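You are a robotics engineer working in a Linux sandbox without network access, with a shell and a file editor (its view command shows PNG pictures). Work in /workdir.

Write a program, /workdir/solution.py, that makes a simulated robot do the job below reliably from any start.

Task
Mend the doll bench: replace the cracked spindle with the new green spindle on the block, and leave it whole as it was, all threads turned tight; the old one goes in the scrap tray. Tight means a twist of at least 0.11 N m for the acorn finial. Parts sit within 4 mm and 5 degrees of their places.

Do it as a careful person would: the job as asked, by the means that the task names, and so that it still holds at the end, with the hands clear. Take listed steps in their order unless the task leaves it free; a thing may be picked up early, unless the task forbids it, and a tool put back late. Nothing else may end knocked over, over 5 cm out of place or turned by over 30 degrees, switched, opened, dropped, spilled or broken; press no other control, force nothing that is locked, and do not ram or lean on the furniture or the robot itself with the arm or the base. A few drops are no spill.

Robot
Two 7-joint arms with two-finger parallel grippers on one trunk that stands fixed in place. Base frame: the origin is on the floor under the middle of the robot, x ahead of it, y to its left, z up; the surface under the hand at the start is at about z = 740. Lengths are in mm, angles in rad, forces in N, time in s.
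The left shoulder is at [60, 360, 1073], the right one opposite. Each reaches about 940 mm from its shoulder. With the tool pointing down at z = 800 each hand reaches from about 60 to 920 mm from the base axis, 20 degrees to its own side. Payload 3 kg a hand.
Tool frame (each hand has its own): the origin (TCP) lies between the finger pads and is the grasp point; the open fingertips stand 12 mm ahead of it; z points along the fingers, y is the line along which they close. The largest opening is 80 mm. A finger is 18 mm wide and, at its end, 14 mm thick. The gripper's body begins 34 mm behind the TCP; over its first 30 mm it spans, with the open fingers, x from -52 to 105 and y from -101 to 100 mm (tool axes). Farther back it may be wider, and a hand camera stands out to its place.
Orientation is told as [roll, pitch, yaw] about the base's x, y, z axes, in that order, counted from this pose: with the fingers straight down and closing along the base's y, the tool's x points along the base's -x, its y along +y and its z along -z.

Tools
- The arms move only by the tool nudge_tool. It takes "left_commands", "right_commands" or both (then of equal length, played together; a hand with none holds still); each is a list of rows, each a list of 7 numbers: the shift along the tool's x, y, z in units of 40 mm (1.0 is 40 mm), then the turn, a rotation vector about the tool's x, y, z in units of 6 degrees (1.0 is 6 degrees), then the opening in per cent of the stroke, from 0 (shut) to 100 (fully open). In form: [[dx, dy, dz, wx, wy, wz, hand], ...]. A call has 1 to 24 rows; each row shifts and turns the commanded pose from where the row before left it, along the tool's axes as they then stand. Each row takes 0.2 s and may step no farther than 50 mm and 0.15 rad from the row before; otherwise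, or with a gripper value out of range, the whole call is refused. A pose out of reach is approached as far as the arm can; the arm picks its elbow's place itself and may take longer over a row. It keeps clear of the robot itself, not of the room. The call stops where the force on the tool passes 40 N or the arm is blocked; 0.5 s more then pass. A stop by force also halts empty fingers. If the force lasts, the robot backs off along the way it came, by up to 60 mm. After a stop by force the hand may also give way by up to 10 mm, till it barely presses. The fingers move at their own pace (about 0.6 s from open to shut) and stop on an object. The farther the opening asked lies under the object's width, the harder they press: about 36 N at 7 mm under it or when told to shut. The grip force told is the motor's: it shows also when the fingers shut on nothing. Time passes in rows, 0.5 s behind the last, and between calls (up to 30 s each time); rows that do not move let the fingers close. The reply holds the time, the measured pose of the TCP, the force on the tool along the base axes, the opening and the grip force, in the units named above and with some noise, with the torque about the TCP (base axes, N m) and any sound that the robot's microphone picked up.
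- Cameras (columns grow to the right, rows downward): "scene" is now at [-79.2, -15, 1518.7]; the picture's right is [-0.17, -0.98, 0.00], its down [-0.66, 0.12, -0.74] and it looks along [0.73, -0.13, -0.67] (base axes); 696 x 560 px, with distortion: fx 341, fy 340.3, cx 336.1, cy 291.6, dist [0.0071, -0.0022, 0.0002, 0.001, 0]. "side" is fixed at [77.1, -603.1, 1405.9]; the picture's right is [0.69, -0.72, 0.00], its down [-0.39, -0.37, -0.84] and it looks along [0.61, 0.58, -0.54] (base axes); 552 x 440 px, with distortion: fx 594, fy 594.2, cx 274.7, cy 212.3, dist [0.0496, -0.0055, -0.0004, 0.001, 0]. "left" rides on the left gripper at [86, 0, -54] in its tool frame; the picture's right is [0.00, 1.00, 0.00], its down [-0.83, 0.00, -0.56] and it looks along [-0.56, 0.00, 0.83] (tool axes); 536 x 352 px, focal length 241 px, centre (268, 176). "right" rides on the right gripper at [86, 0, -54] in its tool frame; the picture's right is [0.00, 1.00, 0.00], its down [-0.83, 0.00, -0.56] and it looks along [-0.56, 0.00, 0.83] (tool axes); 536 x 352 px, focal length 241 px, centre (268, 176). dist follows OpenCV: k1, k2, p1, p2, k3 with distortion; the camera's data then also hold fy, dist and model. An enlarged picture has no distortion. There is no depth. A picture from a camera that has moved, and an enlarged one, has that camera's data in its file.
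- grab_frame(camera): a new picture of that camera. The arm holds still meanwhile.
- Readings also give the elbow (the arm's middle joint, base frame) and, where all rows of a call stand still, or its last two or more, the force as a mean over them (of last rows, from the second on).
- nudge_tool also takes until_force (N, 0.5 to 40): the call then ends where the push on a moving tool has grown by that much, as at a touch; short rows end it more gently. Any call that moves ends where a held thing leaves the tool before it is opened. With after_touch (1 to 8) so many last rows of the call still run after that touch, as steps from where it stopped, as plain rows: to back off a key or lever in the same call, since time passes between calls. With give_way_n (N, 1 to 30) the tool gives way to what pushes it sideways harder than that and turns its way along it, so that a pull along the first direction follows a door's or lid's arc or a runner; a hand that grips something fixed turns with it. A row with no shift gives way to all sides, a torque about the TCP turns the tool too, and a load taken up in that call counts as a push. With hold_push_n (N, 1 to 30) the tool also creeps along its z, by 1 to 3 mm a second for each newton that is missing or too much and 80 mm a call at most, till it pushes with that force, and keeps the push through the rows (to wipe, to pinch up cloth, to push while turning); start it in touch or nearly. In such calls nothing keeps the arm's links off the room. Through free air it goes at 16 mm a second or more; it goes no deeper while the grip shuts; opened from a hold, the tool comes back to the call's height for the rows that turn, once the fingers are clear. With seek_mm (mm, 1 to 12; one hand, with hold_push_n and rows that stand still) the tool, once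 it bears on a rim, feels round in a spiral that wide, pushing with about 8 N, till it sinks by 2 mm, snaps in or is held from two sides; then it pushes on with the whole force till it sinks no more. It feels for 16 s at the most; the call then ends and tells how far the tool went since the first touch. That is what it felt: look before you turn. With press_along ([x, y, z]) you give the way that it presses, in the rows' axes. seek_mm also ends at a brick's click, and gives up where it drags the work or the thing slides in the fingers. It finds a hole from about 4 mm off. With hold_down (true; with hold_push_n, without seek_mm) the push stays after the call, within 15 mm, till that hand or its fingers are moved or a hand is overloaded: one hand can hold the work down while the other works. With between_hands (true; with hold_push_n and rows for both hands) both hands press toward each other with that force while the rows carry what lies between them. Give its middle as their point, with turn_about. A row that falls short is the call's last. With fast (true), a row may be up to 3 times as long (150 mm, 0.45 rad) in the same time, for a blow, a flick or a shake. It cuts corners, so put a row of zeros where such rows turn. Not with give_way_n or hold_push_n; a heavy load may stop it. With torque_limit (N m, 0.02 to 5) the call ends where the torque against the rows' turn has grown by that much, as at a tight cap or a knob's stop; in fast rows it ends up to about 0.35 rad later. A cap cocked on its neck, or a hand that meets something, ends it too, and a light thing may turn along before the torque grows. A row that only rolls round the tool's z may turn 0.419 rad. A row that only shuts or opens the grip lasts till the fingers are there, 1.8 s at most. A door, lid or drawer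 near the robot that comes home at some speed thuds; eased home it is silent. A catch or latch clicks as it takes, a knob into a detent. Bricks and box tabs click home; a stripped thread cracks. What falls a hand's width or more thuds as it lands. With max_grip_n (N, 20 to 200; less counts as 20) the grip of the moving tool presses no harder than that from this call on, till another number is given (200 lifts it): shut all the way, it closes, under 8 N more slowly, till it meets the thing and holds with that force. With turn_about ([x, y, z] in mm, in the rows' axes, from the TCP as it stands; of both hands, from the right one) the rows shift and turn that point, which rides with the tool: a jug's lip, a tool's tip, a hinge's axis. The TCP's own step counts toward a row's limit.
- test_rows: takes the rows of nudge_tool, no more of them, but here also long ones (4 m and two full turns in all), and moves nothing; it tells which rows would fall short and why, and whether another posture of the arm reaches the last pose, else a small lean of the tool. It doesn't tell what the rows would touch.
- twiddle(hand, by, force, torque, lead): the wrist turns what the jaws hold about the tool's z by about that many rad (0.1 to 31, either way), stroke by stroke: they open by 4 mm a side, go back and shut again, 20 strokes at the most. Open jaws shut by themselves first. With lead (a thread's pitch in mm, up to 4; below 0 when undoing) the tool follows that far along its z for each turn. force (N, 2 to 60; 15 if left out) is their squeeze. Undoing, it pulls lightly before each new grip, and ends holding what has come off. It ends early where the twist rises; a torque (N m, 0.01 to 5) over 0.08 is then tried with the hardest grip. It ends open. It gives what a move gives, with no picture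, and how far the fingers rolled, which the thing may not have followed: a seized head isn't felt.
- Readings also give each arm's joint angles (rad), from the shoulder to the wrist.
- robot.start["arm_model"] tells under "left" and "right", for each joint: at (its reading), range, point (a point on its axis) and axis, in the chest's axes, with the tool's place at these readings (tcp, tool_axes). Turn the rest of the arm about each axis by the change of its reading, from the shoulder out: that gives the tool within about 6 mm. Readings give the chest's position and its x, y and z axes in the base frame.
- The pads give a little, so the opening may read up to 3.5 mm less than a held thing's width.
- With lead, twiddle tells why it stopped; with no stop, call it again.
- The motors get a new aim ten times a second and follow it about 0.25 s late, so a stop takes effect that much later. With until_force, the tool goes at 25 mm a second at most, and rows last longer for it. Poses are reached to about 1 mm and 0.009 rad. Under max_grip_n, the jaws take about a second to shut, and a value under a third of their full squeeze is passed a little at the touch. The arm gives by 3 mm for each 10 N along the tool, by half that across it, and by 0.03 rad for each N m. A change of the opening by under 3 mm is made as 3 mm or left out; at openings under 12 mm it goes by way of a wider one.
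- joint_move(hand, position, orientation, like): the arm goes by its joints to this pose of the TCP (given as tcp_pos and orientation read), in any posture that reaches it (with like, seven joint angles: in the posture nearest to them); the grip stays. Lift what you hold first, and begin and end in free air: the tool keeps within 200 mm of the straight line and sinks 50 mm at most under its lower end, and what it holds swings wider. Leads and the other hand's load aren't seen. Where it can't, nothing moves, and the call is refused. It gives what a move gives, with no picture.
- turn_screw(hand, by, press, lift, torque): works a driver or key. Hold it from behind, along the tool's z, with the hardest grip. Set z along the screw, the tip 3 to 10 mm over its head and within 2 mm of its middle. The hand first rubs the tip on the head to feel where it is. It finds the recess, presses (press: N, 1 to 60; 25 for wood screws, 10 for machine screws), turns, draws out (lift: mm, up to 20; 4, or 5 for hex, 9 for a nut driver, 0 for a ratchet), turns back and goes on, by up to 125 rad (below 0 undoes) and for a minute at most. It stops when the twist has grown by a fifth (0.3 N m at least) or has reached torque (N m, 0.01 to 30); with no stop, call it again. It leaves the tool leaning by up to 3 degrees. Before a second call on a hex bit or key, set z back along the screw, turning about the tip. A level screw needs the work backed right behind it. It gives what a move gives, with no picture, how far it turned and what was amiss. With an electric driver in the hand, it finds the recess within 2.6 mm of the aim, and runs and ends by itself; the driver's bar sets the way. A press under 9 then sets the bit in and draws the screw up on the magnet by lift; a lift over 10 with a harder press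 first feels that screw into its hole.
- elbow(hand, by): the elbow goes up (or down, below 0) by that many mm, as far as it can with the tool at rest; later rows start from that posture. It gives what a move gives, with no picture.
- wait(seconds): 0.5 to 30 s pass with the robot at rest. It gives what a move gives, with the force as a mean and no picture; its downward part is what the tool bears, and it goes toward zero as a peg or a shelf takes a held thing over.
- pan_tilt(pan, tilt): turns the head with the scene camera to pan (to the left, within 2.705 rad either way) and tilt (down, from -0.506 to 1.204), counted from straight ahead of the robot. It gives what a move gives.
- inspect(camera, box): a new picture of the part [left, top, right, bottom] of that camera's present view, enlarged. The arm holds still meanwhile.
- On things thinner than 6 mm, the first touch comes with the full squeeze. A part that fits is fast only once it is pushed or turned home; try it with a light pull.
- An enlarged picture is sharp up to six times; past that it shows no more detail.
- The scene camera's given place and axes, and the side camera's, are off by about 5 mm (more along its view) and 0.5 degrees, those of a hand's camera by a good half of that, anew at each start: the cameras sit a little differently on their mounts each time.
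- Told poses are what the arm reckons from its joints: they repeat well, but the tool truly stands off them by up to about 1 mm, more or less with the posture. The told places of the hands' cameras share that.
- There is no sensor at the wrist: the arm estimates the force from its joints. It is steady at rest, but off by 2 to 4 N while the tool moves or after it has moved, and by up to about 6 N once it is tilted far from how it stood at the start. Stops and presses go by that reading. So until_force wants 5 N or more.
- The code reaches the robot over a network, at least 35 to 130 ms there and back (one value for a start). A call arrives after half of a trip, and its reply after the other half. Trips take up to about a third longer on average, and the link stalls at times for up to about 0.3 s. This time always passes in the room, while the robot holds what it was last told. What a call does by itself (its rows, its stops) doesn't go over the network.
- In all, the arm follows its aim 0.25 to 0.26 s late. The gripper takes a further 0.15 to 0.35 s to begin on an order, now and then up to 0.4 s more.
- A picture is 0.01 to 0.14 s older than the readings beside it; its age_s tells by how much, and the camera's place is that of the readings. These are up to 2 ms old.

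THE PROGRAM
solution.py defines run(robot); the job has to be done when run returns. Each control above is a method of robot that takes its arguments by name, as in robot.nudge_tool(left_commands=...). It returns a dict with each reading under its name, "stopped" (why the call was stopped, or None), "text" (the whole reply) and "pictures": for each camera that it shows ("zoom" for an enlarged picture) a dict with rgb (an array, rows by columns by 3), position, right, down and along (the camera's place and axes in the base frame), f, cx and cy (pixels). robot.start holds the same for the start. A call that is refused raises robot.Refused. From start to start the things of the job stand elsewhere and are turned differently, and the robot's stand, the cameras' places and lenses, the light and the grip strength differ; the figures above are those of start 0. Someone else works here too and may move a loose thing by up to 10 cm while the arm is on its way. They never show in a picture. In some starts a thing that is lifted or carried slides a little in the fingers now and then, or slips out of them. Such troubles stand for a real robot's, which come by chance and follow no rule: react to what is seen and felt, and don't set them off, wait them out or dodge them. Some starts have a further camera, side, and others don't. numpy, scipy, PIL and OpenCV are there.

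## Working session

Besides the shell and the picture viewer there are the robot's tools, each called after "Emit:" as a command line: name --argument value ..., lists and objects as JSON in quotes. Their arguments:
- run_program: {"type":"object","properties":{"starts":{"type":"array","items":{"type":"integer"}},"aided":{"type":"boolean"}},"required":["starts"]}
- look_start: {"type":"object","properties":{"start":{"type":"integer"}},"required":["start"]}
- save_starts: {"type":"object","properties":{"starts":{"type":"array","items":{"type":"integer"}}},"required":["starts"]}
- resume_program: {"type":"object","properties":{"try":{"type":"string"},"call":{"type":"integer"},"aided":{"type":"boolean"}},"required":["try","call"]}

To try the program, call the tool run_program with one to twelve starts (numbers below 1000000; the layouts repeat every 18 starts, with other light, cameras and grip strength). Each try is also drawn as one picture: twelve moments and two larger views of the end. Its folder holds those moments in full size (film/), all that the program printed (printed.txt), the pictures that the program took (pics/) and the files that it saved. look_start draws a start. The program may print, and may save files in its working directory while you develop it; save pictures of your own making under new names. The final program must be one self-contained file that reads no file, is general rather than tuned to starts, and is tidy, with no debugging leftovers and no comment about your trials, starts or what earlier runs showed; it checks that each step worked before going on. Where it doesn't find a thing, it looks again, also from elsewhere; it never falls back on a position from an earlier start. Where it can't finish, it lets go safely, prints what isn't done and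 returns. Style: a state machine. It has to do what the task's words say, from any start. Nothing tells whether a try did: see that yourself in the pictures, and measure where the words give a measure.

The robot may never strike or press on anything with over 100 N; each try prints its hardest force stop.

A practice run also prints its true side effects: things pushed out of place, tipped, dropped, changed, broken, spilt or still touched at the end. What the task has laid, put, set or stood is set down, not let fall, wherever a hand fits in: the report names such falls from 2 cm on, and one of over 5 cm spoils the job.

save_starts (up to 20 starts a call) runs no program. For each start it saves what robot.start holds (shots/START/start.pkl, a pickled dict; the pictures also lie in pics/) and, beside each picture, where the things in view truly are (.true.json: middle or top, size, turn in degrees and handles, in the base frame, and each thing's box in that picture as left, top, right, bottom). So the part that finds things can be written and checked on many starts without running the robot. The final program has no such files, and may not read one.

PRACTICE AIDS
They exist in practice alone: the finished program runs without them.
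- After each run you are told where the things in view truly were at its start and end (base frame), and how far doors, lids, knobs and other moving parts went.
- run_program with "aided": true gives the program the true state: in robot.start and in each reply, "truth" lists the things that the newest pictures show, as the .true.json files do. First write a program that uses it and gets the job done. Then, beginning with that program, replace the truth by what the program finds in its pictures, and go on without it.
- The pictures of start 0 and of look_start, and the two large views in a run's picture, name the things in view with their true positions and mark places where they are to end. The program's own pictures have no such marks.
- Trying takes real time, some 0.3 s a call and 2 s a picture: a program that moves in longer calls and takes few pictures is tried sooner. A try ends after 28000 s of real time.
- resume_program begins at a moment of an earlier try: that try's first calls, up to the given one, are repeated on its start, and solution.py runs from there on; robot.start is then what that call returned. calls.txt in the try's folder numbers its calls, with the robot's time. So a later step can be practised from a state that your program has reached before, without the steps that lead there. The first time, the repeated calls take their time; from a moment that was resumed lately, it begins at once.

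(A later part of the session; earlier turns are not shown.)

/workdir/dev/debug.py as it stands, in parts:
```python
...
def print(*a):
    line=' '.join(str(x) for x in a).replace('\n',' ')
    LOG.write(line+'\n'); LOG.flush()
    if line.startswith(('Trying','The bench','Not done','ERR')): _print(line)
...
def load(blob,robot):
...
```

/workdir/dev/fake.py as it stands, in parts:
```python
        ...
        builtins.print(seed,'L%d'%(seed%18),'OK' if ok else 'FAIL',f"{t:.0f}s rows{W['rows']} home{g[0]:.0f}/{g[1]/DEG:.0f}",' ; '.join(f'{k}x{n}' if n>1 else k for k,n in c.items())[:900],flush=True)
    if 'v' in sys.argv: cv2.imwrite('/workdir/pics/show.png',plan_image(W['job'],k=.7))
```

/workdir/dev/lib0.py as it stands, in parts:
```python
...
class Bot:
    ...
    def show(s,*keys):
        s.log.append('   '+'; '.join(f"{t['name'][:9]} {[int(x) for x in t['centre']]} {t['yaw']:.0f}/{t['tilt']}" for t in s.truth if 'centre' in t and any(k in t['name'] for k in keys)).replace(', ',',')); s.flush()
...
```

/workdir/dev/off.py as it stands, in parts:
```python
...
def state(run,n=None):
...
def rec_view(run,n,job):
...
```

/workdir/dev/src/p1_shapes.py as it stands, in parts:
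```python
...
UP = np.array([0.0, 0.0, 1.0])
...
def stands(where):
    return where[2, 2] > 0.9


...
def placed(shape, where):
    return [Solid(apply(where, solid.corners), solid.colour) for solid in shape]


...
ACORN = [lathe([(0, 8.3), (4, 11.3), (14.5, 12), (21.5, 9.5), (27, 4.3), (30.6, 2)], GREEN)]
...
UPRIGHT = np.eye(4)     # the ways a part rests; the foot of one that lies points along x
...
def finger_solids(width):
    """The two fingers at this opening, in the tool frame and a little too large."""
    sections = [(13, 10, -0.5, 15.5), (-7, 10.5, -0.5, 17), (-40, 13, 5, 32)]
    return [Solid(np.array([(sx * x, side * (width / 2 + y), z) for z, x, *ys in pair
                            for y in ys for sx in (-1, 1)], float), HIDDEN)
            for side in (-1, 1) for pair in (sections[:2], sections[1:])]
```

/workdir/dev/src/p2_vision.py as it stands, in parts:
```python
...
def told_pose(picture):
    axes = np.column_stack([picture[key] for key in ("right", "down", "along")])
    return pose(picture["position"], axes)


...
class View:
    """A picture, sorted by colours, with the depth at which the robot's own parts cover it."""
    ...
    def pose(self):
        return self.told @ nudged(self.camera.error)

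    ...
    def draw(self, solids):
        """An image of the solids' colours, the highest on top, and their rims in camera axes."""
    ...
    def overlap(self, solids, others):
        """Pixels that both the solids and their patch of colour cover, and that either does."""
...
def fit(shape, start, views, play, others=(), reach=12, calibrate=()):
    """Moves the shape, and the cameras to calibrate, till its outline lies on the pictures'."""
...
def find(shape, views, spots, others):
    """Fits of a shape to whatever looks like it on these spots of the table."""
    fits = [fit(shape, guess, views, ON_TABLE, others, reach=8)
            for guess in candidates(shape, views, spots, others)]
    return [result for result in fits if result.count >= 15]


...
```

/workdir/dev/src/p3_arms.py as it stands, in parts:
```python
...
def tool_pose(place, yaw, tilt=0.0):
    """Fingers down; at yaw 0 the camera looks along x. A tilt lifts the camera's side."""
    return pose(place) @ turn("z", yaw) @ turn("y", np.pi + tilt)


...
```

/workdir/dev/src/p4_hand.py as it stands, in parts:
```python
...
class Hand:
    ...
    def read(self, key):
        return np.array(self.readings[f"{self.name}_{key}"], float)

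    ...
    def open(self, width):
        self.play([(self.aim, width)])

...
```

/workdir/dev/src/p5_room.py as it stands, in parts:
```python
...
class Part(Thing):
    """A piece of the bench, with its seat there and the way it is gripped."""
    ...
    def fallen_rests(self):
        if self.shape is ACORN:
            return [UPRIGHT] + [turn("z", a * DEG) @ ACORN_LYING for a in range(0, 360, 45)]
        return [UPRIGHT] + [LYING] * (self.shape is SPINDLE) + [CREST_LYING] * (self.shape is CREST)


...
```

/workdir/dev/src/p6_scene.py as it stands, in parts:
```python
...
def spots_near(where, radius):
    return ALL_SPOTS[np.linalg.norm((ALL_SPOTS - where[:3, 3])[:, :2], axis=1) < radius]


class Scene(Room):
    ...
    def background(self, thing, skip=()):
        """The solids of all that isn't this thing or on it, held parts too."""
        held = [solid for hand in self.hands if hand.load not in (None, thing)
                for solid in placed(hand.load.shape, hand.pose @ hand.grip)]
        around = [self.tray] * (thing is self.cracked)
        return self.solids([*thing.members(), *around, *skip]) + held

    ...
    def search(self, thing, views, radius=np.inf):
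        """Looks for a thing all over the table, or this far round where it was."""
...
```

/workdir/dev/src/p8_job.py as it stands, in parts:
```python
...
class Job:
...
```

Emit:
run_program --starts '[1029,1031,1033,1039]'

```text
start 1029: the program ran to its end; ended at 1767 s after 1252 calls; force stops 0; side effects: doll finial1 on the floor; picture: runs/063_start1029/film.png
truly, at the start (base frame, mm): doll bench seat middle [677.0, -32.0, 841.0], turned -133.0 degrees; green spindle middle [736.0, -17.0, 857.0], turned -133.0 degrees; green spindle middle [712.0, -42.0, 857.0], turned -133.0 degrees; green spindle middle [682.0, -189.0, 806.0], turned -95.0 degrees; green spindle middle [665.0, -91.0, 857.0], turned -133.0 degrees; spindle rail middle [700.0, -54.0, 907.0], turned -133.0 degrees; yellow crest board middle [700.0, -54.0, 933.0], turned -133.0 degrees; acorn finial middle [761.0, 10.0, 946.0], turned -133.0 degrees; acorn finial middle [640.0, -118.0, 946.0], turned -133.0 degrees; cracked spindle middle [689.0, -67.0, 857.0], turned -133.0 degrees; doll scrap top [691.0, 202.0, 744.0], turned -129.0 degrees
truly, at the end (base frame, mm): doll bench seat middle [615.0, -53.0, 841.0], turned -170.0 degrees; green spindle middle [671.0, -76.0, 857.0], turned -170.0 degrees; green spindle middle [637.0, -82.0, 857.0], turned -170.0 degrees; green spindle middle [604.0, -88.0, 857.0], turned -151.0 degrees; green spindle middle [570.0, -94.0, 857.0], turned -170.0 degrees; spindle rail middle [621.0, -85.0, 907.0], turned -170.0 degrees; yellow crest board middle [621.0, -85.0, 933.0], turned -170.0 degrees; acorn finial middle [720.0, -421.0, 756.0], turned 128.0 degrees; acorn finial middle [8.0, 509.0, 12.0], turned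 143.0 degrees; cracked spindle middle [705.0, 197.0, 750.0], turned -63.0 degrees; doll scrap top [695.0, 204.0, 744.0], turned -129.0 degrees
Trying to take back a part that doesn't sit right: the finial isn't in its place.
Trying to fetch a part that has gone astray: neither hand can get at the finial.
Trying to fetch a part that has gone astray: neither hand can get at the finial.
Trying to shift the bench to where there is room: there is no place to work on the bench.
Trying to fetch a part that has gone astray: neither hand can get at the finial.
Trying to shift the bench to where there is room: there is no place to work on the bench.
Trying to fetch a part that has gone astray: neither hand can get at the finial.
Trying to fetch a part that has gone astray: neither hand can get at the finial.
Trying to shift the bench to where there is room: the bench isn't where it was.
Trying to fetch a part that has gone astray: neither hand can get at the finial.
Trying to fetch a part that has gone astray: the bench isn't where it was.
Trying to fetch a part that has gone astray: neither hand can get at the finial.
Trying to shift the bench to where there is room: the bench isn't where it was.
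Trying to fetch a part that has gone astray: neither hand can get at the finial.
Trying to find out how things stand: the finial isn't to be seen.
Trying to find out how things stand: the finial isn't to be seen.
Trying to find out how things stand: the finial isn't to be seen.
Trying to find out how things stand: the finial isn't to be seen.
Trying to find out how things stand: the finial isn't to be seen.
Trying to find out how things stand: the finial isn't to be seen.
Trying to find out how things stand: the finial isn't to be seen.
Trying to find out how things stand: the finial isn't to be seen.
Trying to find out how things stand: the finial isn't to be seen.
Trying to find out how things stand: the finial isn't to be seen.
Trying to find out how things stand: the finial isn't to be seen.
Not done: fit the new spindle, the rail, the crest board and the finials; check the part last fitted; take back a part that doesn't sit right; tighten the finials; check that all parts sit right; stand the bench as it stood

start 1031: the program ran to its end; ended at 856 s after 466 calls; force stops 0; side effects: none; picture: runs/063_start1031/film.png
truly, at the start (base frame, mm): doll bench seat middle [617.0, -216.0, 841.0], turned -71.0 degrees; green spindle middle [631.0, -158.0, 857.0], turned -71.0 degrees; green spindle middle [642.0, -190.0, 857.0], turned -71.0 degrees; green spindle middle [737.0, -410.0, 806.0], turned -95.0 degrees; green spindle middle [665.0, -254.0, 857.0], turned -71.0 degrees; spindle rail middle [648.0, -206.0, 907.0], turned -71.0 degrees; yellow crest board middle [648.0, -206.0, 933.0], turned -71.0 degrees; acorn finial middle [619.0, -123.0, 946.0], turned -71.0 degrees; acorn finial middle [677.0, -289.0, 946.0], turned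 -71.0 degrees; cracked spindle middle [654.0, -222.0, 857.0], turned -71.0 degrees; doll scrap top [810.0, -184.0, 744.0], turned -82.0 degrees
truly, at the end (base frame, mm): doll bench seat middle [617.0, -216.0, 841.0], turned -71.0 degrees; green spindle middle [630.0, -158.0, 857.0], turned -71.0 degrees; green spindle middle [642.0, -190.0, 857.0], turned -71.0 degrees; green spindle middle [653.0, -222.0, 857.0], turned -31.0 degrees; green spindle middle [664.0, -254.0, 857.0], turned -71.0 degrees; spindle rail middle [647.0, -206.0, 907.0], turned -71.0 degrees; yellow crest board middle [648.0, -206.0, 933.0], turned -71.0 degrees; acorn finial middle [618.0, -123.0, 946.0], turned -57.0 degrees; acorn finial middle [676.0, -289.0, 946.0], turned -33.0 degrees; cracked spindle middle [796.0, -187.0, 750.0], turned 164.0 degrees; doll scrap top [809.0, -188.0, 744.0], turned -82.0 degrees
The bench is mended.

start 1033: the program ran to its end; ended at 826 s after 432 calls; force stops 0; side effects: none; picture: runs/063_start1033/film.png
truly, at the start (base frame, mm): doll bench seat middle [722.0, -269.0, 841.0], turned -151.0 degrees; green spindle middle [782.0, -273.0, 857.0], turned -151.0 degrees; green spindle middle [752.0, -289.0, 857.0], turned -151.0 degrees; green spindle middle [747.0, -467.0, 806.0], turned -119.0 degrees; green spindle middle [693.0, -323.0, 857.0], turned -151.0 degrees; spindle rail middle [738.0, -298.0, 907.0], turned -151.0 degrees; yellow crest board middle [738.0, -298.0, 933.0], turned -151.0 degrees; acorn finial middle [814.0, -255.0, 946.0], turned -151.0 degrees; acorn finial middle [661.0, -341.0, 946.0], turned -151.0 degrees; cracked spindle middle [723.0, -306.0, 857.0], turned -151.0 degrees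; doll scrap top [734.0, -28.0, 744.0], turned 171.0 degrees; scrap tray middle [734.0, -28.0, 756.0], turned 171.0 degrees
truly, at the end (base frame, mm): doll bench seat middle [723.0, -269.0, 841.0], turned -151.0 degrees; green spindle middle [783.0, -272.0, 857.0], turned -151.0 degrees; green spindle middle [753.0, -289.0, 857.0], turned -151.0 degrees; green spindle middle [724.0, -306.0, 857.0], turned -112.0 degrees; green spindle middle [694.0, -322.0, 857.0], turned -151.0 degrees; spindle rail middle [738.0, -297.0, 907.0], turned -151.0 degrees; yellow crest board middle [738.0, -297.0, 933.0], turned -151.0 degrees; acorn finial middle [815.0, -254.0, 946.0], turned -85.0 degrees; acorn finial middle [662.0, -341.0, 946.0], turned 171.0 degrees; cracked spindle middle [733.0, -25.0, 750.0], turned -102.0 degrees; doll scrap top [738.0, -28.0, 744.0], turned 171.0 degrees
The bench is mended.

start 1039: the program ran to its end; ended at 823 s after 422 calls; force stops 1, the hardest at 40 N; side effects: none; picture: runs/063_start1039/film.png
truly, at the start (base frame, mm): doll bench seat middle [687.0, 73.0, 841.0], turned -82.0 degrees; green spindle middle [712.0, 128.0, 857.0], turned -82.0 degrees; green spindle middle [716.0, 94.0, 857.0], turned -82.0 degrees; green spindle middle [600.0, -206.0, 806.0], turned -80.0 degrees; green spindle middle [726.0, 27.0, 857.0], turned -82.0 degrees; spindle rail middle [719.0, 77.0, 907.0], turned -82.0 degrees; yellow crest board middle [719.0, 77.0, 933.0], turned -82.0 degrees; acorn finial middle [707.0, 164.0, 946.0], turned -82.0 degrees; acorn finial middle [731.0, -10.0, 946.0], turned -82.0 degrees; cracked spindle middle [721.0, 60.0, 857.0], turned -82.0 degrees; doll scrap top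 [854.0, 132.0, 744.0], turned -176.0 degrees; block middle [605.0, -233.0, 752.0], turned -80.0 degrees
truly, at the end (base frame, mm): doll bench seat middle [687.0, 73.0, 841.0], turned -82.0 degrees; green spindle middle [713.0, 128.0, 857.0], turned -82.0 degrees; green spindle middle [717.0, 94.0, 857.0], turned -82.0 degrees; green spindle middle [722.0, 61.0, 857.0], turned 47.0 degrees; green spindle middle [726.0, 27.0, 857.0], turned -82.0 degrees; spindle rail middle [719.0, 78.0, 907.0], turned -83.0 degrees; yellow crest board middle [719.0, 77.0, 933.0], turned -82.0 degrees; acorn finial middle [708.0, 165.0, 946.0], turned -27.0 degrees; acorn finial middle [731.0, -10.0, 946.0], turned 169.0 degrees; cracked spindle middle [839.0, 145.0, 750.0], turned -72.0 degrees; doll scrap top [854.0, 132.0, 744.0], turned -176.0 degrees
The bench is mended.
```

```bash
cd /workdir; ls runs/063_start1029 | head; ls runs/063_start1029/pics | wc -l; wc -l runs/063_start1029/calls.txt; sed -n 290,400p runs/063_start1029/calls.txt | cut -c1-150
```

```text
calls.txt
film
film.png
pics
printed.txt
solution.py
744
1252 runs/063_start1029/calls.txt
290 510.5 s nudge_tool
291 511.6 s nudge_tool
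292 512.6 s nudge_tool
293 529.4 s nudge_tool
294 531.4 s nudge_tool
295 533.2 s nudge_tool
296 534.2 s nudge_tool
297 534.4 s grab_frame
298 534.5 s inspect
299 535.8 s nudge_tool
300 537.8 s nudge_tool
301 538.6 s nudge_tool
302 540.6 s nudge_tool
303 542.8 s nudge_tool
304 544.4 s nudge_tool
305 546.0 s nudge_tool
306 547.7 s nudge_tool
307 548.9 s nudge_tool
308 549.0 s grab_frame
309 549.1 s grab_frame
310 549.3 s grab_frame
311 549.6 s inspect
312 549.8 s inspect
313 551.4 s nudge_tool
314 553.0 s nudge_tool
315 554.6 s nudge_tool
316 555.9 s nudge_tool
317 556.0 s inspect
318 558.6 s nudge_tool
319 560.3 s nudge_tool
320 561.9 s nudge_tool
321 563.1 s nudge_tool
322 564.9 s nudge_tool
323 565.0 s grab_frame
324 565.1 s grab_frame
325 565.3 s grab_frame
326 565.5 s inspect
327 565.6 s inspect
328 567.2 s nudge_tool
329 568.9 s nudge_tool
330 570.5 s nudge_tool
331 571.7 s nudge_tool
332 571.8 s inspect
333 574.4 s nudge_tool
334 576.0 s nudge_tool
335 577.6 s nudge_tool
336 578.6 s nudge_tool
337 579.9 s nudge_tool
338 582.2 s nudge_tool
339 582.4 s grab_frame
340 582.5 s grab_frame
341 582.6 s grab_frame
342 582.8 s inspect
343 582.9 s inspect
344 584.6 s nudge_tool
345 586.2 s nudge_tool
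346 587.8 s nudge_tool
347 589.0 s nudge_tool
348 590.0 s nudge_tool
349 590.1 s inspect
350 592.6 s nudge_tool
351 593.6 s nudge_tool
352 595.4 s nudge_tool
353 597.0 s nudge_tool
354 598.0 s nudge_tool
355 599.2 s nudge_tool
356 601.0 s nudge_tool
357 602.0 s nudge_tool
358 608.3 s nudge_tool
359 609.3 s nudge_tool
360 610.3 s nudge_tool
361 610.4 s grab_frame
362 612.5 s nudge_tool
363 613.9 s nudge_tool
364 614.9 s nudge_tool
365 618.3 s nudge_tool
366 619.3 s nudge_tool
367 620.5 s nudge_tool
368 622.2 s nudge_tool
369 622.3 s grab_frame
370 623.5 s nudge_tool
371 625.5 s nudge_tool
372 626.4 s nudge_tool
373 631.8 s nudge_tool
374 632.8 s nudge_tool
375 635.0 s nudge_tool
376 635.1 s grab_frame
377 635.2 s grab_frame
378 635.3 s grab_frame
379 635.7 s inspect
380 635.8 s inspect
381 637.4 s nudge_tool
382 639.0 s nudge_tool
383 640.6 s nudge_tool
384 642.3 s nudge_tool
385 643.3 s nudge_tool
386 643.4 s inspect
387 647.6 s nudge_tool
388 648.9 s elbow
389 650.6 s nudge_tool
390 652.3 s nudge_tool
391 653.9 s nudge_tool
392 655.5 s nudge_tool
393 656.5 s nudge_tool
394 658.4 s nudge_tool
395 659.2 s nudge_tool
396 661.3 s nudge_tool
397 663.5 s nudge_tool
398 663.6 s grab_frame
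399 663.8 s grab_frame
400 663.9 s grab_frame
```

View /workdir/runs/063_start1029/film.png

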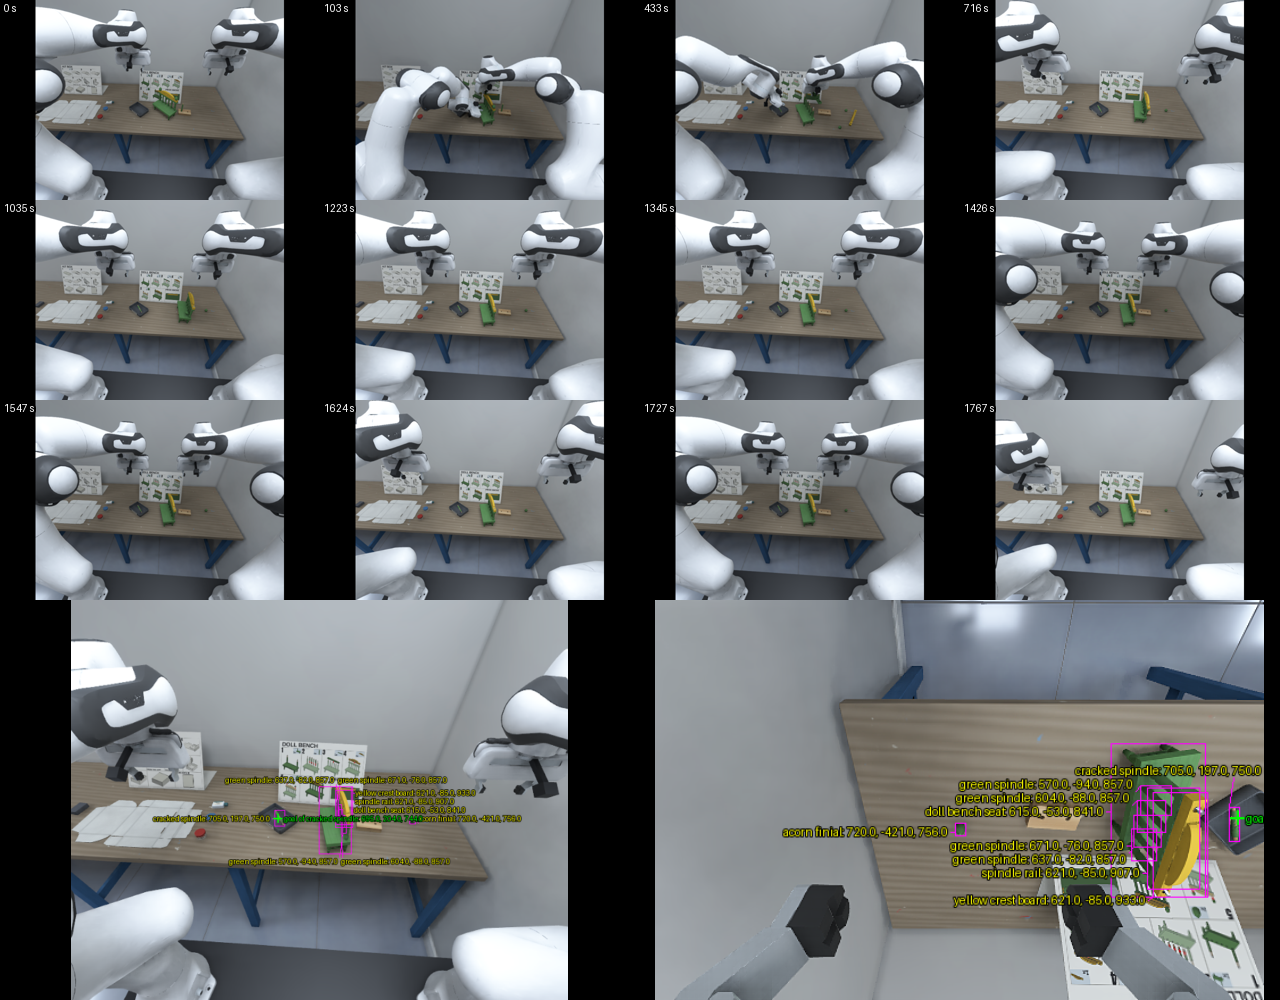

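```bash
cd /workdir && sed -n 262,300p runs/063_start1029/calls.txt | tr '\n' ';' | sed 's/nudge_tool/n/g'; echo; ls runs/063_start1029/pics | grep png | sed -n 45,90p | tr '\n' ' '; grep -c -E "grab|inspect" <(head -298 runs/063_start1029/calls.txt)
```

```text
262 480.4 s n;263 480.6 s grab_frame;264 480.7 s inspect;265 484.4 s n;266 484.6 s grab_frame;267 486.1 s n;268 486.2 s grab_frame;269 487.3 s n;270 487.5 s grab_frame;271 489.6 s n;272 491.0 s n;273 493.0 s n;274 497.5 s n;275 498.5 s n;276 498.6 s grab_frame;277 500.1 s n;278 501.1 s n;279 501.2 s grab_frame;280 501.3 s inspect;281 502.6 s n;282 503.6 s n;283 504.7 s n;284 505.9 s n;285 506.9 s n;286 507.9 s n;287 508.0 s grab_frame;288 508.2 s inspect;289 509.5 s n;290 510.5 s n;291 511.6 s n;292 512.6 s n;293 529.4 s n;294 531.4 s n;295 533.2 s n;296 534.2 s n;297 534.4 s grab_frame;298 534.5 s inspect;299 535.8 s n;300 537.8 s n;
1068_zoom.png 1069_zoom.png 1074_zoom.png 1080_left.png 1081_right.png 1082_scene.png 1083_zoom.png 1084_zoom.png 1089_zoom.png 1099_left.png 1100_right.png 1101_scene.png 1102_zoom.png 1103_zoom.png 1108_zoom.png 1115_left.png 1116_right.png 1117_scene.png 1118_zoom.png 1119_zoom.png 1124_zoom.png 1130_left.png 1131_right.png 1132_scene.png 1133_zoom.png 1134_zoom.png 1139_zoom.png 1148_left.png 1149_right.png 1150_scene.png 1151_zoom.png 1152_zoom.png 1157_zoom.png 1163_left.png 1164_right.png 1165_scene.png 1166_zoom.png 1167_zoom.png 1172_zoom.png 1178_left.png 1179_right.png 1180_scene.png 1181_zoom.png 1182_zoom.png 1187_zoom.png 1196_left.png 59
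```

```bash
cd /workdir && cat > dev/mont.py <<'EOF'
import sys,glob,cv2,numpy as np
run=glob.glob(f'/workdir/runs/{sys.argv[1]}*')[0]
ims=[]
for n in sys.argv[2:]:
    for f in sorted(glob.glob(f'{run}/pics/{int(n):03d}_*.png')):
        im=cv2.imread(f); s=min(640/im.shape[1],420/im.shape[0]); im=cv2.resize(im,None,fx=s,fy=s,interpolation=cv2.INTER_AREA)
        c=np.zeros((420,640,3),np.uint8); c[:im.shape[0],:im.shape[1]]=im[:420,:640]; cv2.putText(c,f.split('/')[-1],(5,18),0,0.6,(0,0,255),2); ims.append(c)
while len(ims)%2: ims.append(ims[0]*0)
cv2.imwrite('/workdir/pics/show.png',np.vstack([np.hstack(ims[i:i+2]) for i in range(0,len(ims),2)]))
EOF
ls runs/063_start1029/pics | grep -E "^(2[6-9]|3[01]).*png" | tr '\n' ' '; python3 dev/mont.py 063_start1029 279 280 287 288 297 298
```

```text
261_right.png 265_right.png 266_zoom.png 269_zoom.png 279_right.png 280_zoom.png 284_right.png 289_right.png 292_right.png 293_zoom.png 296_zoom.png 304_right.png 305_zoom.png 307_right.png 309_right.png 311_right.png 317_right.png 
```

View /workdir/pics/show.png

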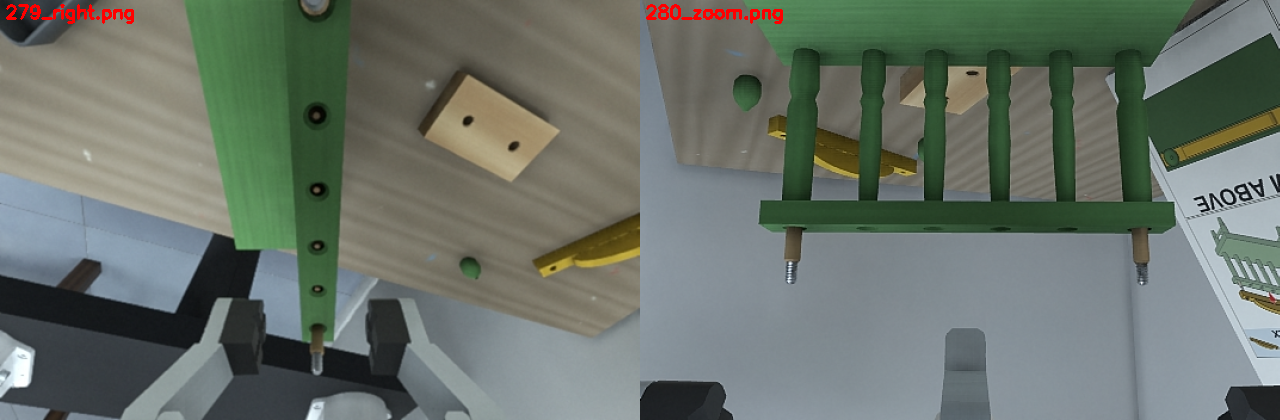

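```bash
cd /workdir && ls runs/063_start1029/pics | grep -E "^(3[2-9]).*png" | tr '\n' ' '; python3 dev/mont.py 063_start1029 311 317 320 321 $(seq 322 345)
```

```text
320_right.png 321_zoom.png 329_right.png 330_zoom.png 340_right.png 341_zoom.png 351_left.png 352_right.png 353_scene.png 354_zoom.png 355_zoom.png 360_zoom.png 366_left.png 367_right.png 368_scene.png 369_zoom.png 370_zoom.png 375_zoom.png 382_left.png 383_right.png 384_scene.png 385_zoom.png 386_zoom.png 392_zoom.png 
```

View /workdir/pics/show.png

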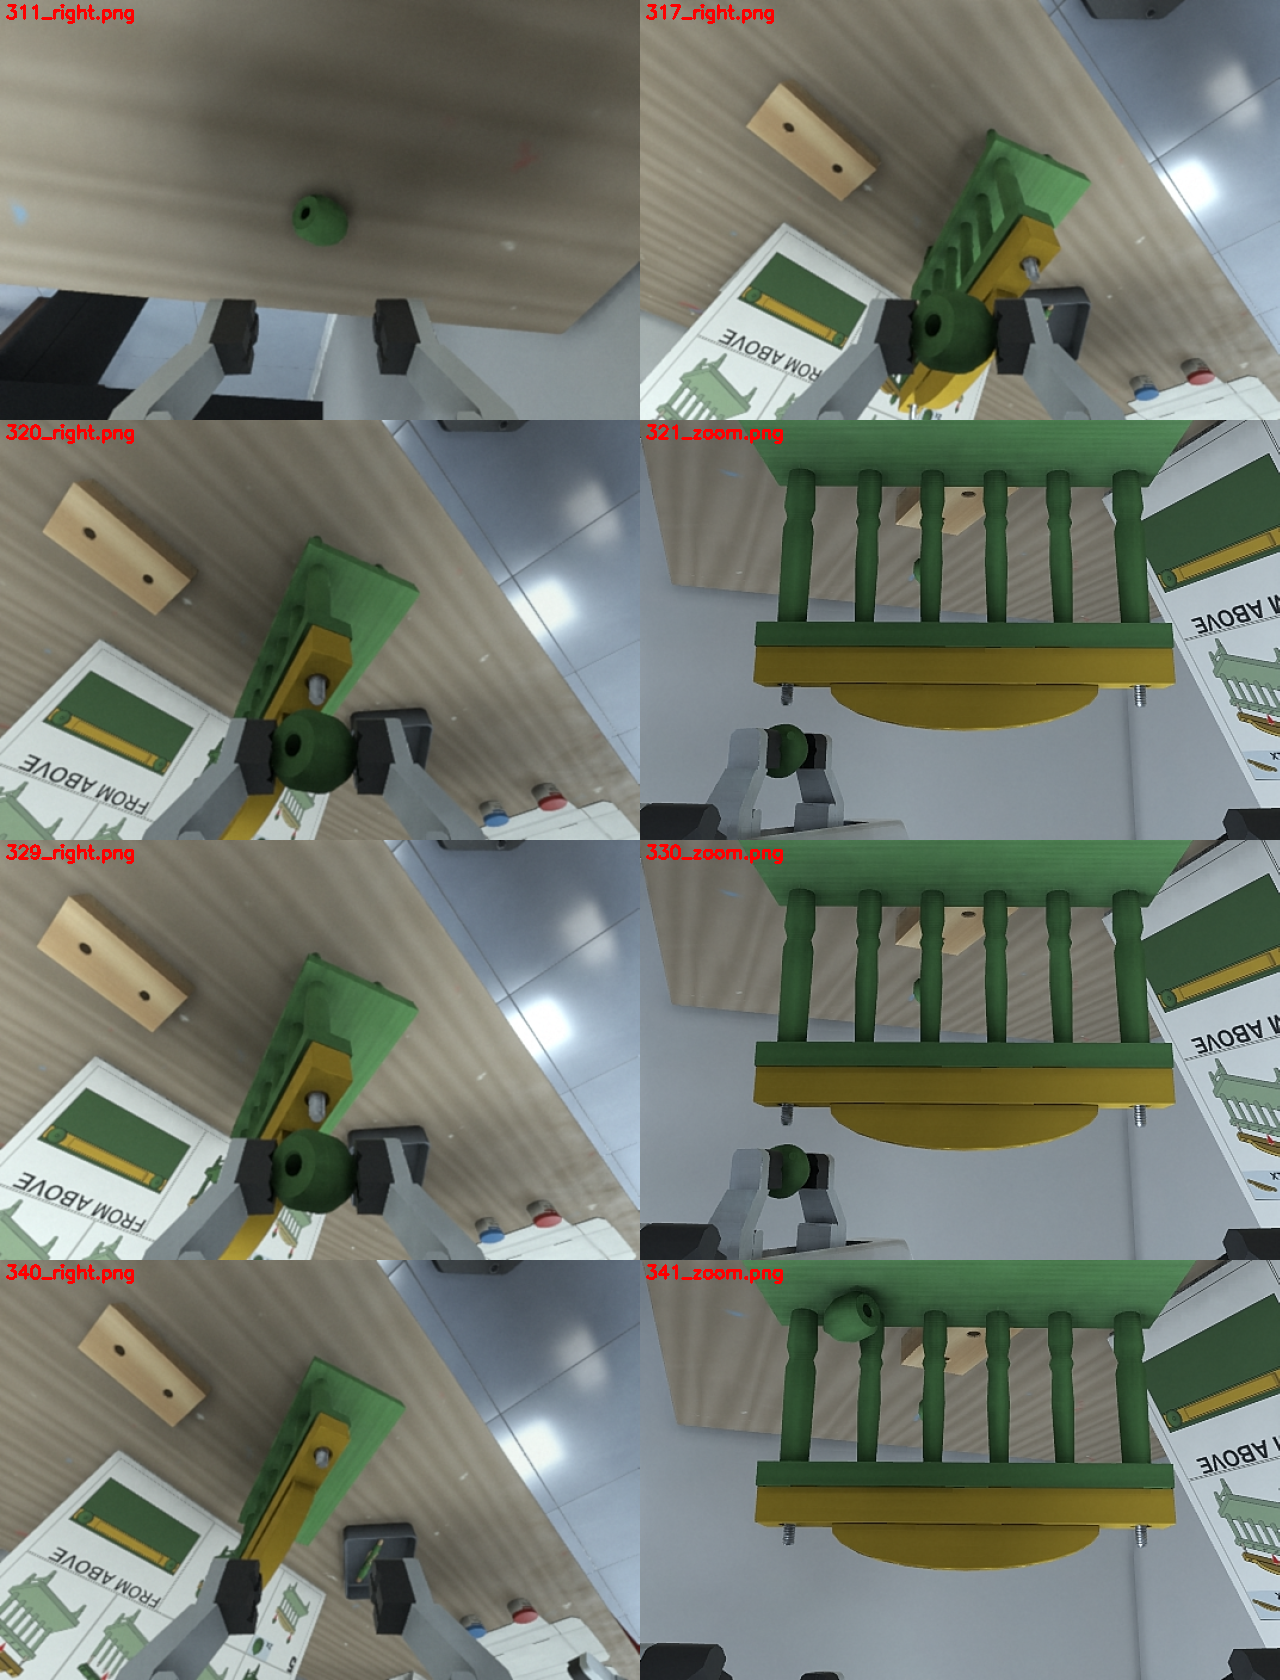

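```bash
cd /workdir && python3 dev/mont.py 063_start1029 284 289 296 305 307 309
```

```text
(no output)
```

View /workdir/pics/show.png

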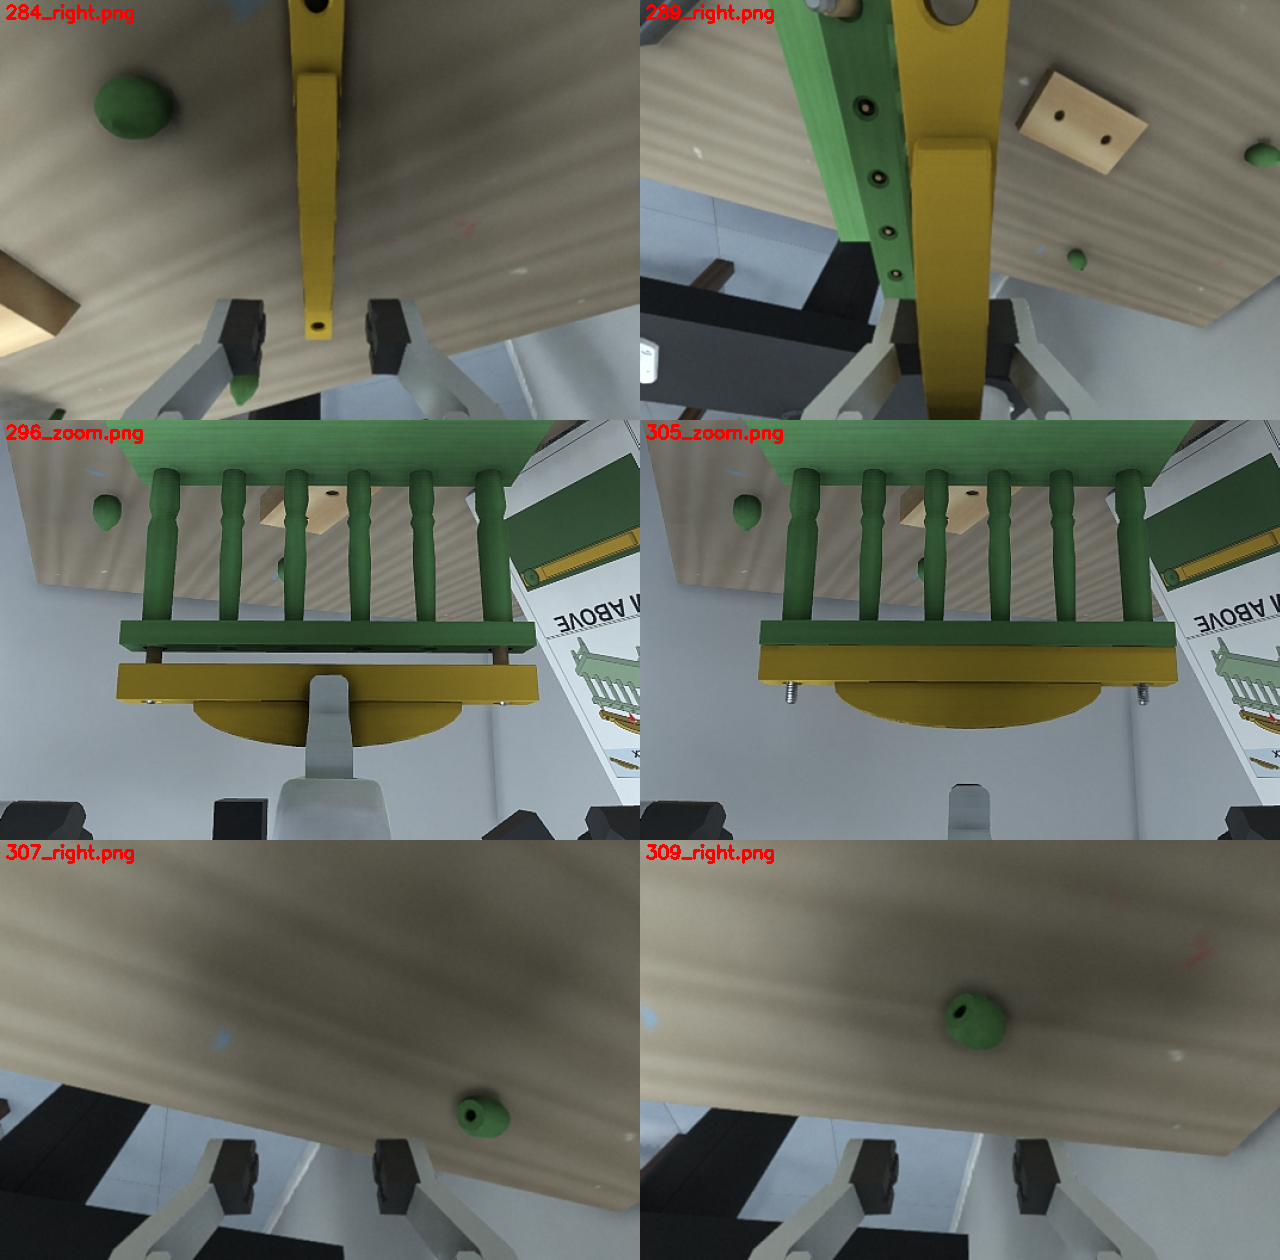

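```bash
cd /workdir && cat dev/vt.py dev/off.py | cut -c1-220; cat runs/063_start1029/pics/317_right.json; echo; grep -h "grip finial" runs/04[5-9]*/log.txt runs/05*/log.txt runs/06*/log.txt | awk '{print $3,$4}' | sort | uniq -c | awk '{printf "%s:%s×%s ",$2,$3,$1}'; echo; grep -h "track finial" runs/04[5-9]*/log.txt runs/05*/log.txt runs/06*/log.txt | awk '{print $4}' | sort | uniq -c | awk '{printf "%s×%s ",$2,$1}'
```

```text
import sys,pickle,json,glob,time
import numpy as np,cv2
np.set_printoptions(suppress=True,precision=2,linewidth=170)
import os
src=''.join(open(f).read() for f in sorted(glob.glob('/workdir/dev/src/p*.py')))
exec(compile(src,'sol','exec'),globals())
def whole(acorns=True,crest=True,rail=True,skip=None):
    s=list(FRAME)
    for x in SPINDLE_XS:
        if x!=skip: s+=placed(SPINDLE,pose((x,0,SPINDLE_Z)))
    if rail: s+=placed(RAIL,pose((0,0,RAIL_Z)))
    if crest: s+=placed(CREST,pose((0,0,CREST_Z)))
    if acorns:
        for x in POST_XS: s+=placed(ACORN,pose((x,0,ACORN_Z)))
    return s
def overlay(view,rgb,solids,others=(),s=2):
    im=cv2.resize(np.ascontiguousarray(rgb[...,::-1]),None,fx=s,fy=s,interpolation=cv2.INTER_CUBIC)
    m=cv2.resize(view.masked.astype(np.uint8),None,fx=s,fy=s,interpolation=cv2.INTER_NEAREST)
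    cs,_=cv2.findContours(m,cv2.RETR_LIST,cv2.CHAIN_APPROX_NONE); cv2.drawContours(im,cs,-1,(255,255,0),1)
    if solids:
        p,n,c=view.outline(solids,list(others)); px=view.pixels(p)
        miss,w=view.edges(px,n,c,3)
        for q,mi,wi in zip(px,miss,w):
            cv2.circle(im,tuple(np.rint(((q+0.5)*s-0.5)*8).astype(int)),8,(255,0,255) if wi>0.5 and abs(mi)<1.5 else (0,0,255),-1,cv2.LINE_AA,3)
    return im
def grid(ims,cols):
    h=max(i.shape[0] for i in ims); w=max(i.shape[1] for i in ims)
    ims=[np.pad(i,((0,h-i.shape[0]),(0,w-i.shape[1]),(0,0))) for i in ims]
    while len(ims)%cols: ims.append(ims[0]*0)
    return np.vstack([np.hstack(ims[i:i+cols]) for i in range(0,len(ims),cols)])
def tpose(t,off=(0,0,0)):
    return pose(t['centre'])@turn('z',t['yaw']*DEG)@pose(off)
def shot_truth(s):
    th={}
    for f in glob.glob(f'/workdir/shots/{s}/pics/*.true.json'):
        for t in json.load(open(f))['things']:
            if 'centre' in t: th[(t['name'],tuple(t['centre']))]=t
    return list(th.values())
def xyyaw(T): return np.array([T[0,3],T[1,3],heading(T[:3,0])/DEG])
exec(open('/workdir/dev/vt.py').read())
import builtins
_dbg=open('/workdir/dev/debug.py').read()
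import zlib,base64
exec(_dbg[_dbg.index('def load(blob'):_dbg.index('def wrap(name')])
import re
def state(run,n=None):
    fs=sorted(glob.glob(f'/workdir/runs/{run}/s*.bin')); f=fs[-1] if n is None else f'/workdir/runs/{run}/s{n:04d}.bin'
    job=load(open(f,'rb').read(),None); n=int(f[-8:-4])
    rd=job.hands[0].readings
    for h in job.hands:
        ls=[l for l in open(f'/workdir/runs/{run}/log.txt') if re.match(r'  \d+ \w+ '+h.name[0]+' t',l) and int(l.split()[0])<=n]
        q=json.loads(re.search(r' q(\[.*?\])',ls[-1]).group(1))
        rd[h.name+'_joint angles']=q; rd[h.name+'_gripper_width']=float(re.search(r' w([\d.]+)',ls[-1]).group(1)); rd[h.name+'_tcp_pos']=h.aim[:3,3]
        rd[h.name+'_orientation']=Rotation.from_matrix(h.aim[:3,:3]*(-1,1,-1)).as_euler('xyz')
    return job
def first(s): return os.path.basename(glob.glob(f'/workdir/runs/01[678]_start{s}')[0])
def plan_image(job,extra=(),k=0.45):
    m=job.scene.map; x0,x1,y0,y1=330,1130,-700,500
    im=np.zeros((int((x1-x0)*k),int((y1-y0)*k),3),np.uint8)
    X,Y=np.meshgrid(x1-np.arange(im.shape[0])/k,y1-np.arange(im.shape[1])/k,indexing='ij')
    i=np.clip(np.rint((X-250)/10).astype(int),0,99); j=np.clip(np.rint((Y+850)/10).astype(int),0,169)
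    im[:]=np.where(m.top[i,j][...,None],(150,190,220),(60,60,60)); im[...,0]+=(m.heights[i,j]/280*190).astype(np.uint8)*(~m.top[i,j])
    def px(p): return np.rint(np.column_stack([(y1-p[:,1])*k,(x1-p[:,0])*k])).astype(np.int32)
    col={GREEN:(0,150,0),YELLOW:(0,230,230),GREY:(120,110,110),PALE:(200,230,250),PLAIN:(0,0,0),HIDDEN:(0,0,0)}
    for s in sorted(job.scene.solids(),key=lambda s:s.corners[:,2].max()): cv2.fillConvexPoly(im,cv2.convexHull(px(s.corners)),col[s.colour])
    for sol,c in extra:
        for s in sol: cv2.polylines(im,[cv2.convexHull(px(s.corners))],True,c,1)
    return im
def rec_view(run,n,job):
    r=pickle.load(open(f'/workdir/runs/{run}/v{n:04d}.pkl','rb')); p=dict(r['picture']); p['rgb']=cv2.imdecode(p['rgb'],1)
    cam=object.__new__(Camera); cam.error=r['error']; sc=job.scene
    v=View(cam,p,placed(finger_solids(r['fingers'][0]),r['fingers'][1]) if r['fingers'] else [],r['balls'])
    for t,(name,ps,base,rest) in zip(sc.things,r['things']): t.pose=ps; t.riders=[]
    for t,(name,ps,base,rest) in zip(sc.things,r['things']):
        if isinstance(t,Part):
            t.base=None if base is None else sc.things[base]; t.rest=rest
            if t.base: t.base.riders.append(t)
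    for h,(l,g,b,ps) in zip(job.hands,r['loads']):
        h.load=None if l is None else sc.things[l]; h.grip=g; h.bias=b; h.aim=ps
        h.readings[h.name+'_tcp_pos']=ps[:3,3]; h.readings[h.name+'_orientation']=Rotation.from_matrix(ps[:3,:3]*(-1,1,-1)).as_euler('xyz')
    return v,p['rgb'],r
{"position": [498.8, -194.4, 1037.5], "right": [-0.7092, 0.705, -0.0006], "down": [0.5836, 0.5875, 0.5607], "along": [0.3956, 0.3972, -0.8281], "f": 241.3, "cx": 268.0, "cy": 176.0, "age_s": 0.029}
left:s0.74×1 left:s0.76×1 left:s0.82×2 left:s0.83×2 left:s0.90×2 left:s0.92×2 left:s0.93×1 left:s0.95×2 left:s0.96×1 left:s0.98×2 left:s0.99×2 right:s0.48×1 right:s0.63×1 right:s0.68×1 right:s0.71×1 right:s0.76×2 right:s0.82×1 right:s0.87×1 right:s0.88×1 right:s0.91×2 right:s0.92×1 right:s0.93×2 right:s0.94×1 right:s0.95×1 right:s0.96×1 right:s0.97×2 right:s0.98×5 right:s0.99×4 right:s1.00×26 
s0.00×2 s0.09×1 s0.11×1 s0.12×1 s0.13×3 s0.14×3 s0.15×1 s0.19×1 s0.25×1 s0.27×1 s0.28×3 s0.29×1 s0.30×2 s0.31×4 s0.73×2 s0.74×1 s0.79×1 s0.81×1 s0.85×2 s0.89×1 s0.90×2 s0.92×2 s0.93×1 s0.94×1 s0.95×1 s0.96×8 s0.97×12 s0.98×5 s1.00×131 grep: runs/06*/log.txt: No such file or directory
grep: runs/06*/log.txt: No such file or directory
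```

```bash
cd /workdir && cat > dev/t13.py <<'EOF'
exec(open('/workdir/dev/off.py').read())
def pic_view(run,n,width=40):
    f=glob.glob(f'/workdir/runs/{run}/pics/{n:03d}_*.png')[0]
    p=json.load(open(f[:-4]+'.json')); p['rgb']=cv2.imread(f)[...,::-1].copy()
    cam=object.__new__(Camera); cam.error=np.zeros(6)
    st=pickle.load(open('/workdir/shots/0/start.pkl','rb'))
    class R: start=st; Refused=KeyError
    job=Job(R); tool=told_pose(p)@np.linalg.inv(job.hands[1].camera.mount)
    return View(cam,p,placed(finger_solids(width),tool),[]),p['rgb'],tool
def hole(v,solids):
    m=ndimage.binary_erosion(v.draw(solids)[0]>0,iterations=2)&~v.masked
    l=v.light; top=ndimage.grey_closing(l,size=(int(np.sqrt(m.sum())*0.4)|1,)*2)-l
    return np.percentile(top[m],99.5) if m.sum()>50 else -1
if __name__=='__main__':
  for n in (307,309,311):
    v,rgb,tool=pic_view('063_start1029',n)
    spots=spots_near(tool,130); out=[]
    for rest in Part('f',ACORN,(0,0,0),1,1,1).fallen_rests():
        sh=placed(ACORN,rest); rs=find(sh,[v],spots,[])
        if not rs: out.append('-'); continue
        r=max(rs,key=lambda r:r.support); b,e=v.overlap(placed(sh,r.pose),[])
        out.append(f"{r.support:.2f}/{b/e:.2f}")
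        if rest is UPRIGHT: out.append(f"hole {hole(v,placed(sh,r.pose)):.2f} {r.pose[:2,3]} |")
    print(n,*out)
  for n in (317,320,329):
    v,rgb,tool=pic_view('063_start1029',n,23)
    g=np.linalg.inv(tool_pose(UP*16,0)); r=fit(placed(ACORN,g),tool,[v],(0,.7,3,0,0,0)); print(n,r.support,r.count,hole(v,placed(ACORN,tool@g)))
  res=[]
  for run in sorted(glob.glob('/workdir/runs/04[5-9]*')+glob.glob('/workdir/runs/05*')):
    run=os.path.basename(run)
    if not os.path.exists(f'/workdir/runs/{run}/log.txt'): continue
    try: job=state(run)
    except Exception: continue
    n=None
    for l in open(f'/workdir/runs/{run}/log.txt'):
        if re.match(r'  \d+ view',l): n=int(l.split()[0]); who=l.split()[2]
        elif l.startswith('    track finial ok=True') and who!='None':
            v,rgb,r=rec_view(run,n,job); at=np.array([float(x) for x in re.search(r'at \[(.*?)\]',l).group(1).split()])
            f=min(job.scene.finials,key=lambda f:np.linalg.norm(f.pose[:3,3]-at))
            if not stands(f.pose): continue
            sol=placed(ACORN,pose(at)); b,e=v.overlap(sol,job.scene.background(f))
            res.append((round(hole(v,sol),2),round(b/e,2),float(l.split()[3][1:]),run,n))
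  print(len(res),sorted(res)[-4:],sorted(res,key=lambda r:r[1])[:4],sorted(res,key=lambda r:r[2])[:4])
EOF
python3 dev/t13.py 2>&1 | sed 's/np.float[0-9]*//g'
```

```text
307 0.44/0.80 hole 1.75 [ 514.47 -425.85] | 0.75/0.89 1.00/0.88 1.00/0.94 1.00/0.93 0.33/0.75 0.60/0.81 0.57/0.86 0.56/0.87
309 0.43/0.81 hole 1.72 [ 536.62 -431.93] | 0.95/0.91 1.00/0.92 1.00/0.92 0.26/0.75 0.32/0.75 0.56/0.86 0.31/0.72 0.21/0.70
311 0.43/0.81 hole 1.65 [ 536.32 -431.85] | 1.00/0.91 1.00/0.93 1.00/0.93 0.29/0.75 0.19/0.68 0.63/0.87 0.51/0.74 0.53/0.83
317 0.1511627906959167 86 1.3727016
320 0.3231590467915446 92 1.367821
329 0.3236043453180992 91 1.507777
40 [((0.51), (0.98), 1.0, '045_start1021', 301), ((0.53), (0.98), 1.0, '051_start1028', 291), ((0.54), (0.98), 1.0, '045_start1023', 115), ((0.67), (0.98), 1.0, '056_start1026', 580)] [((0.33), (0.94), 1.0, '051_start1027', 84), ((0.34), (0.94), 1.0, '051_start1027', 129), ((0.43), (0.94), 1.0, '051_start1027', 289), ((0.42), (0.94), 1.0, '051_start1027', 308)] [((0.33), (0.98), 1.0, '045_start1021', 77), ((0.37), (0.98), 1.0, '045_start1021', 120), ((0.46), (0.99), 1.0, '045_start1021', 282), ((0.51), (0.98), 1.0, '045_start1021', 301)]
```

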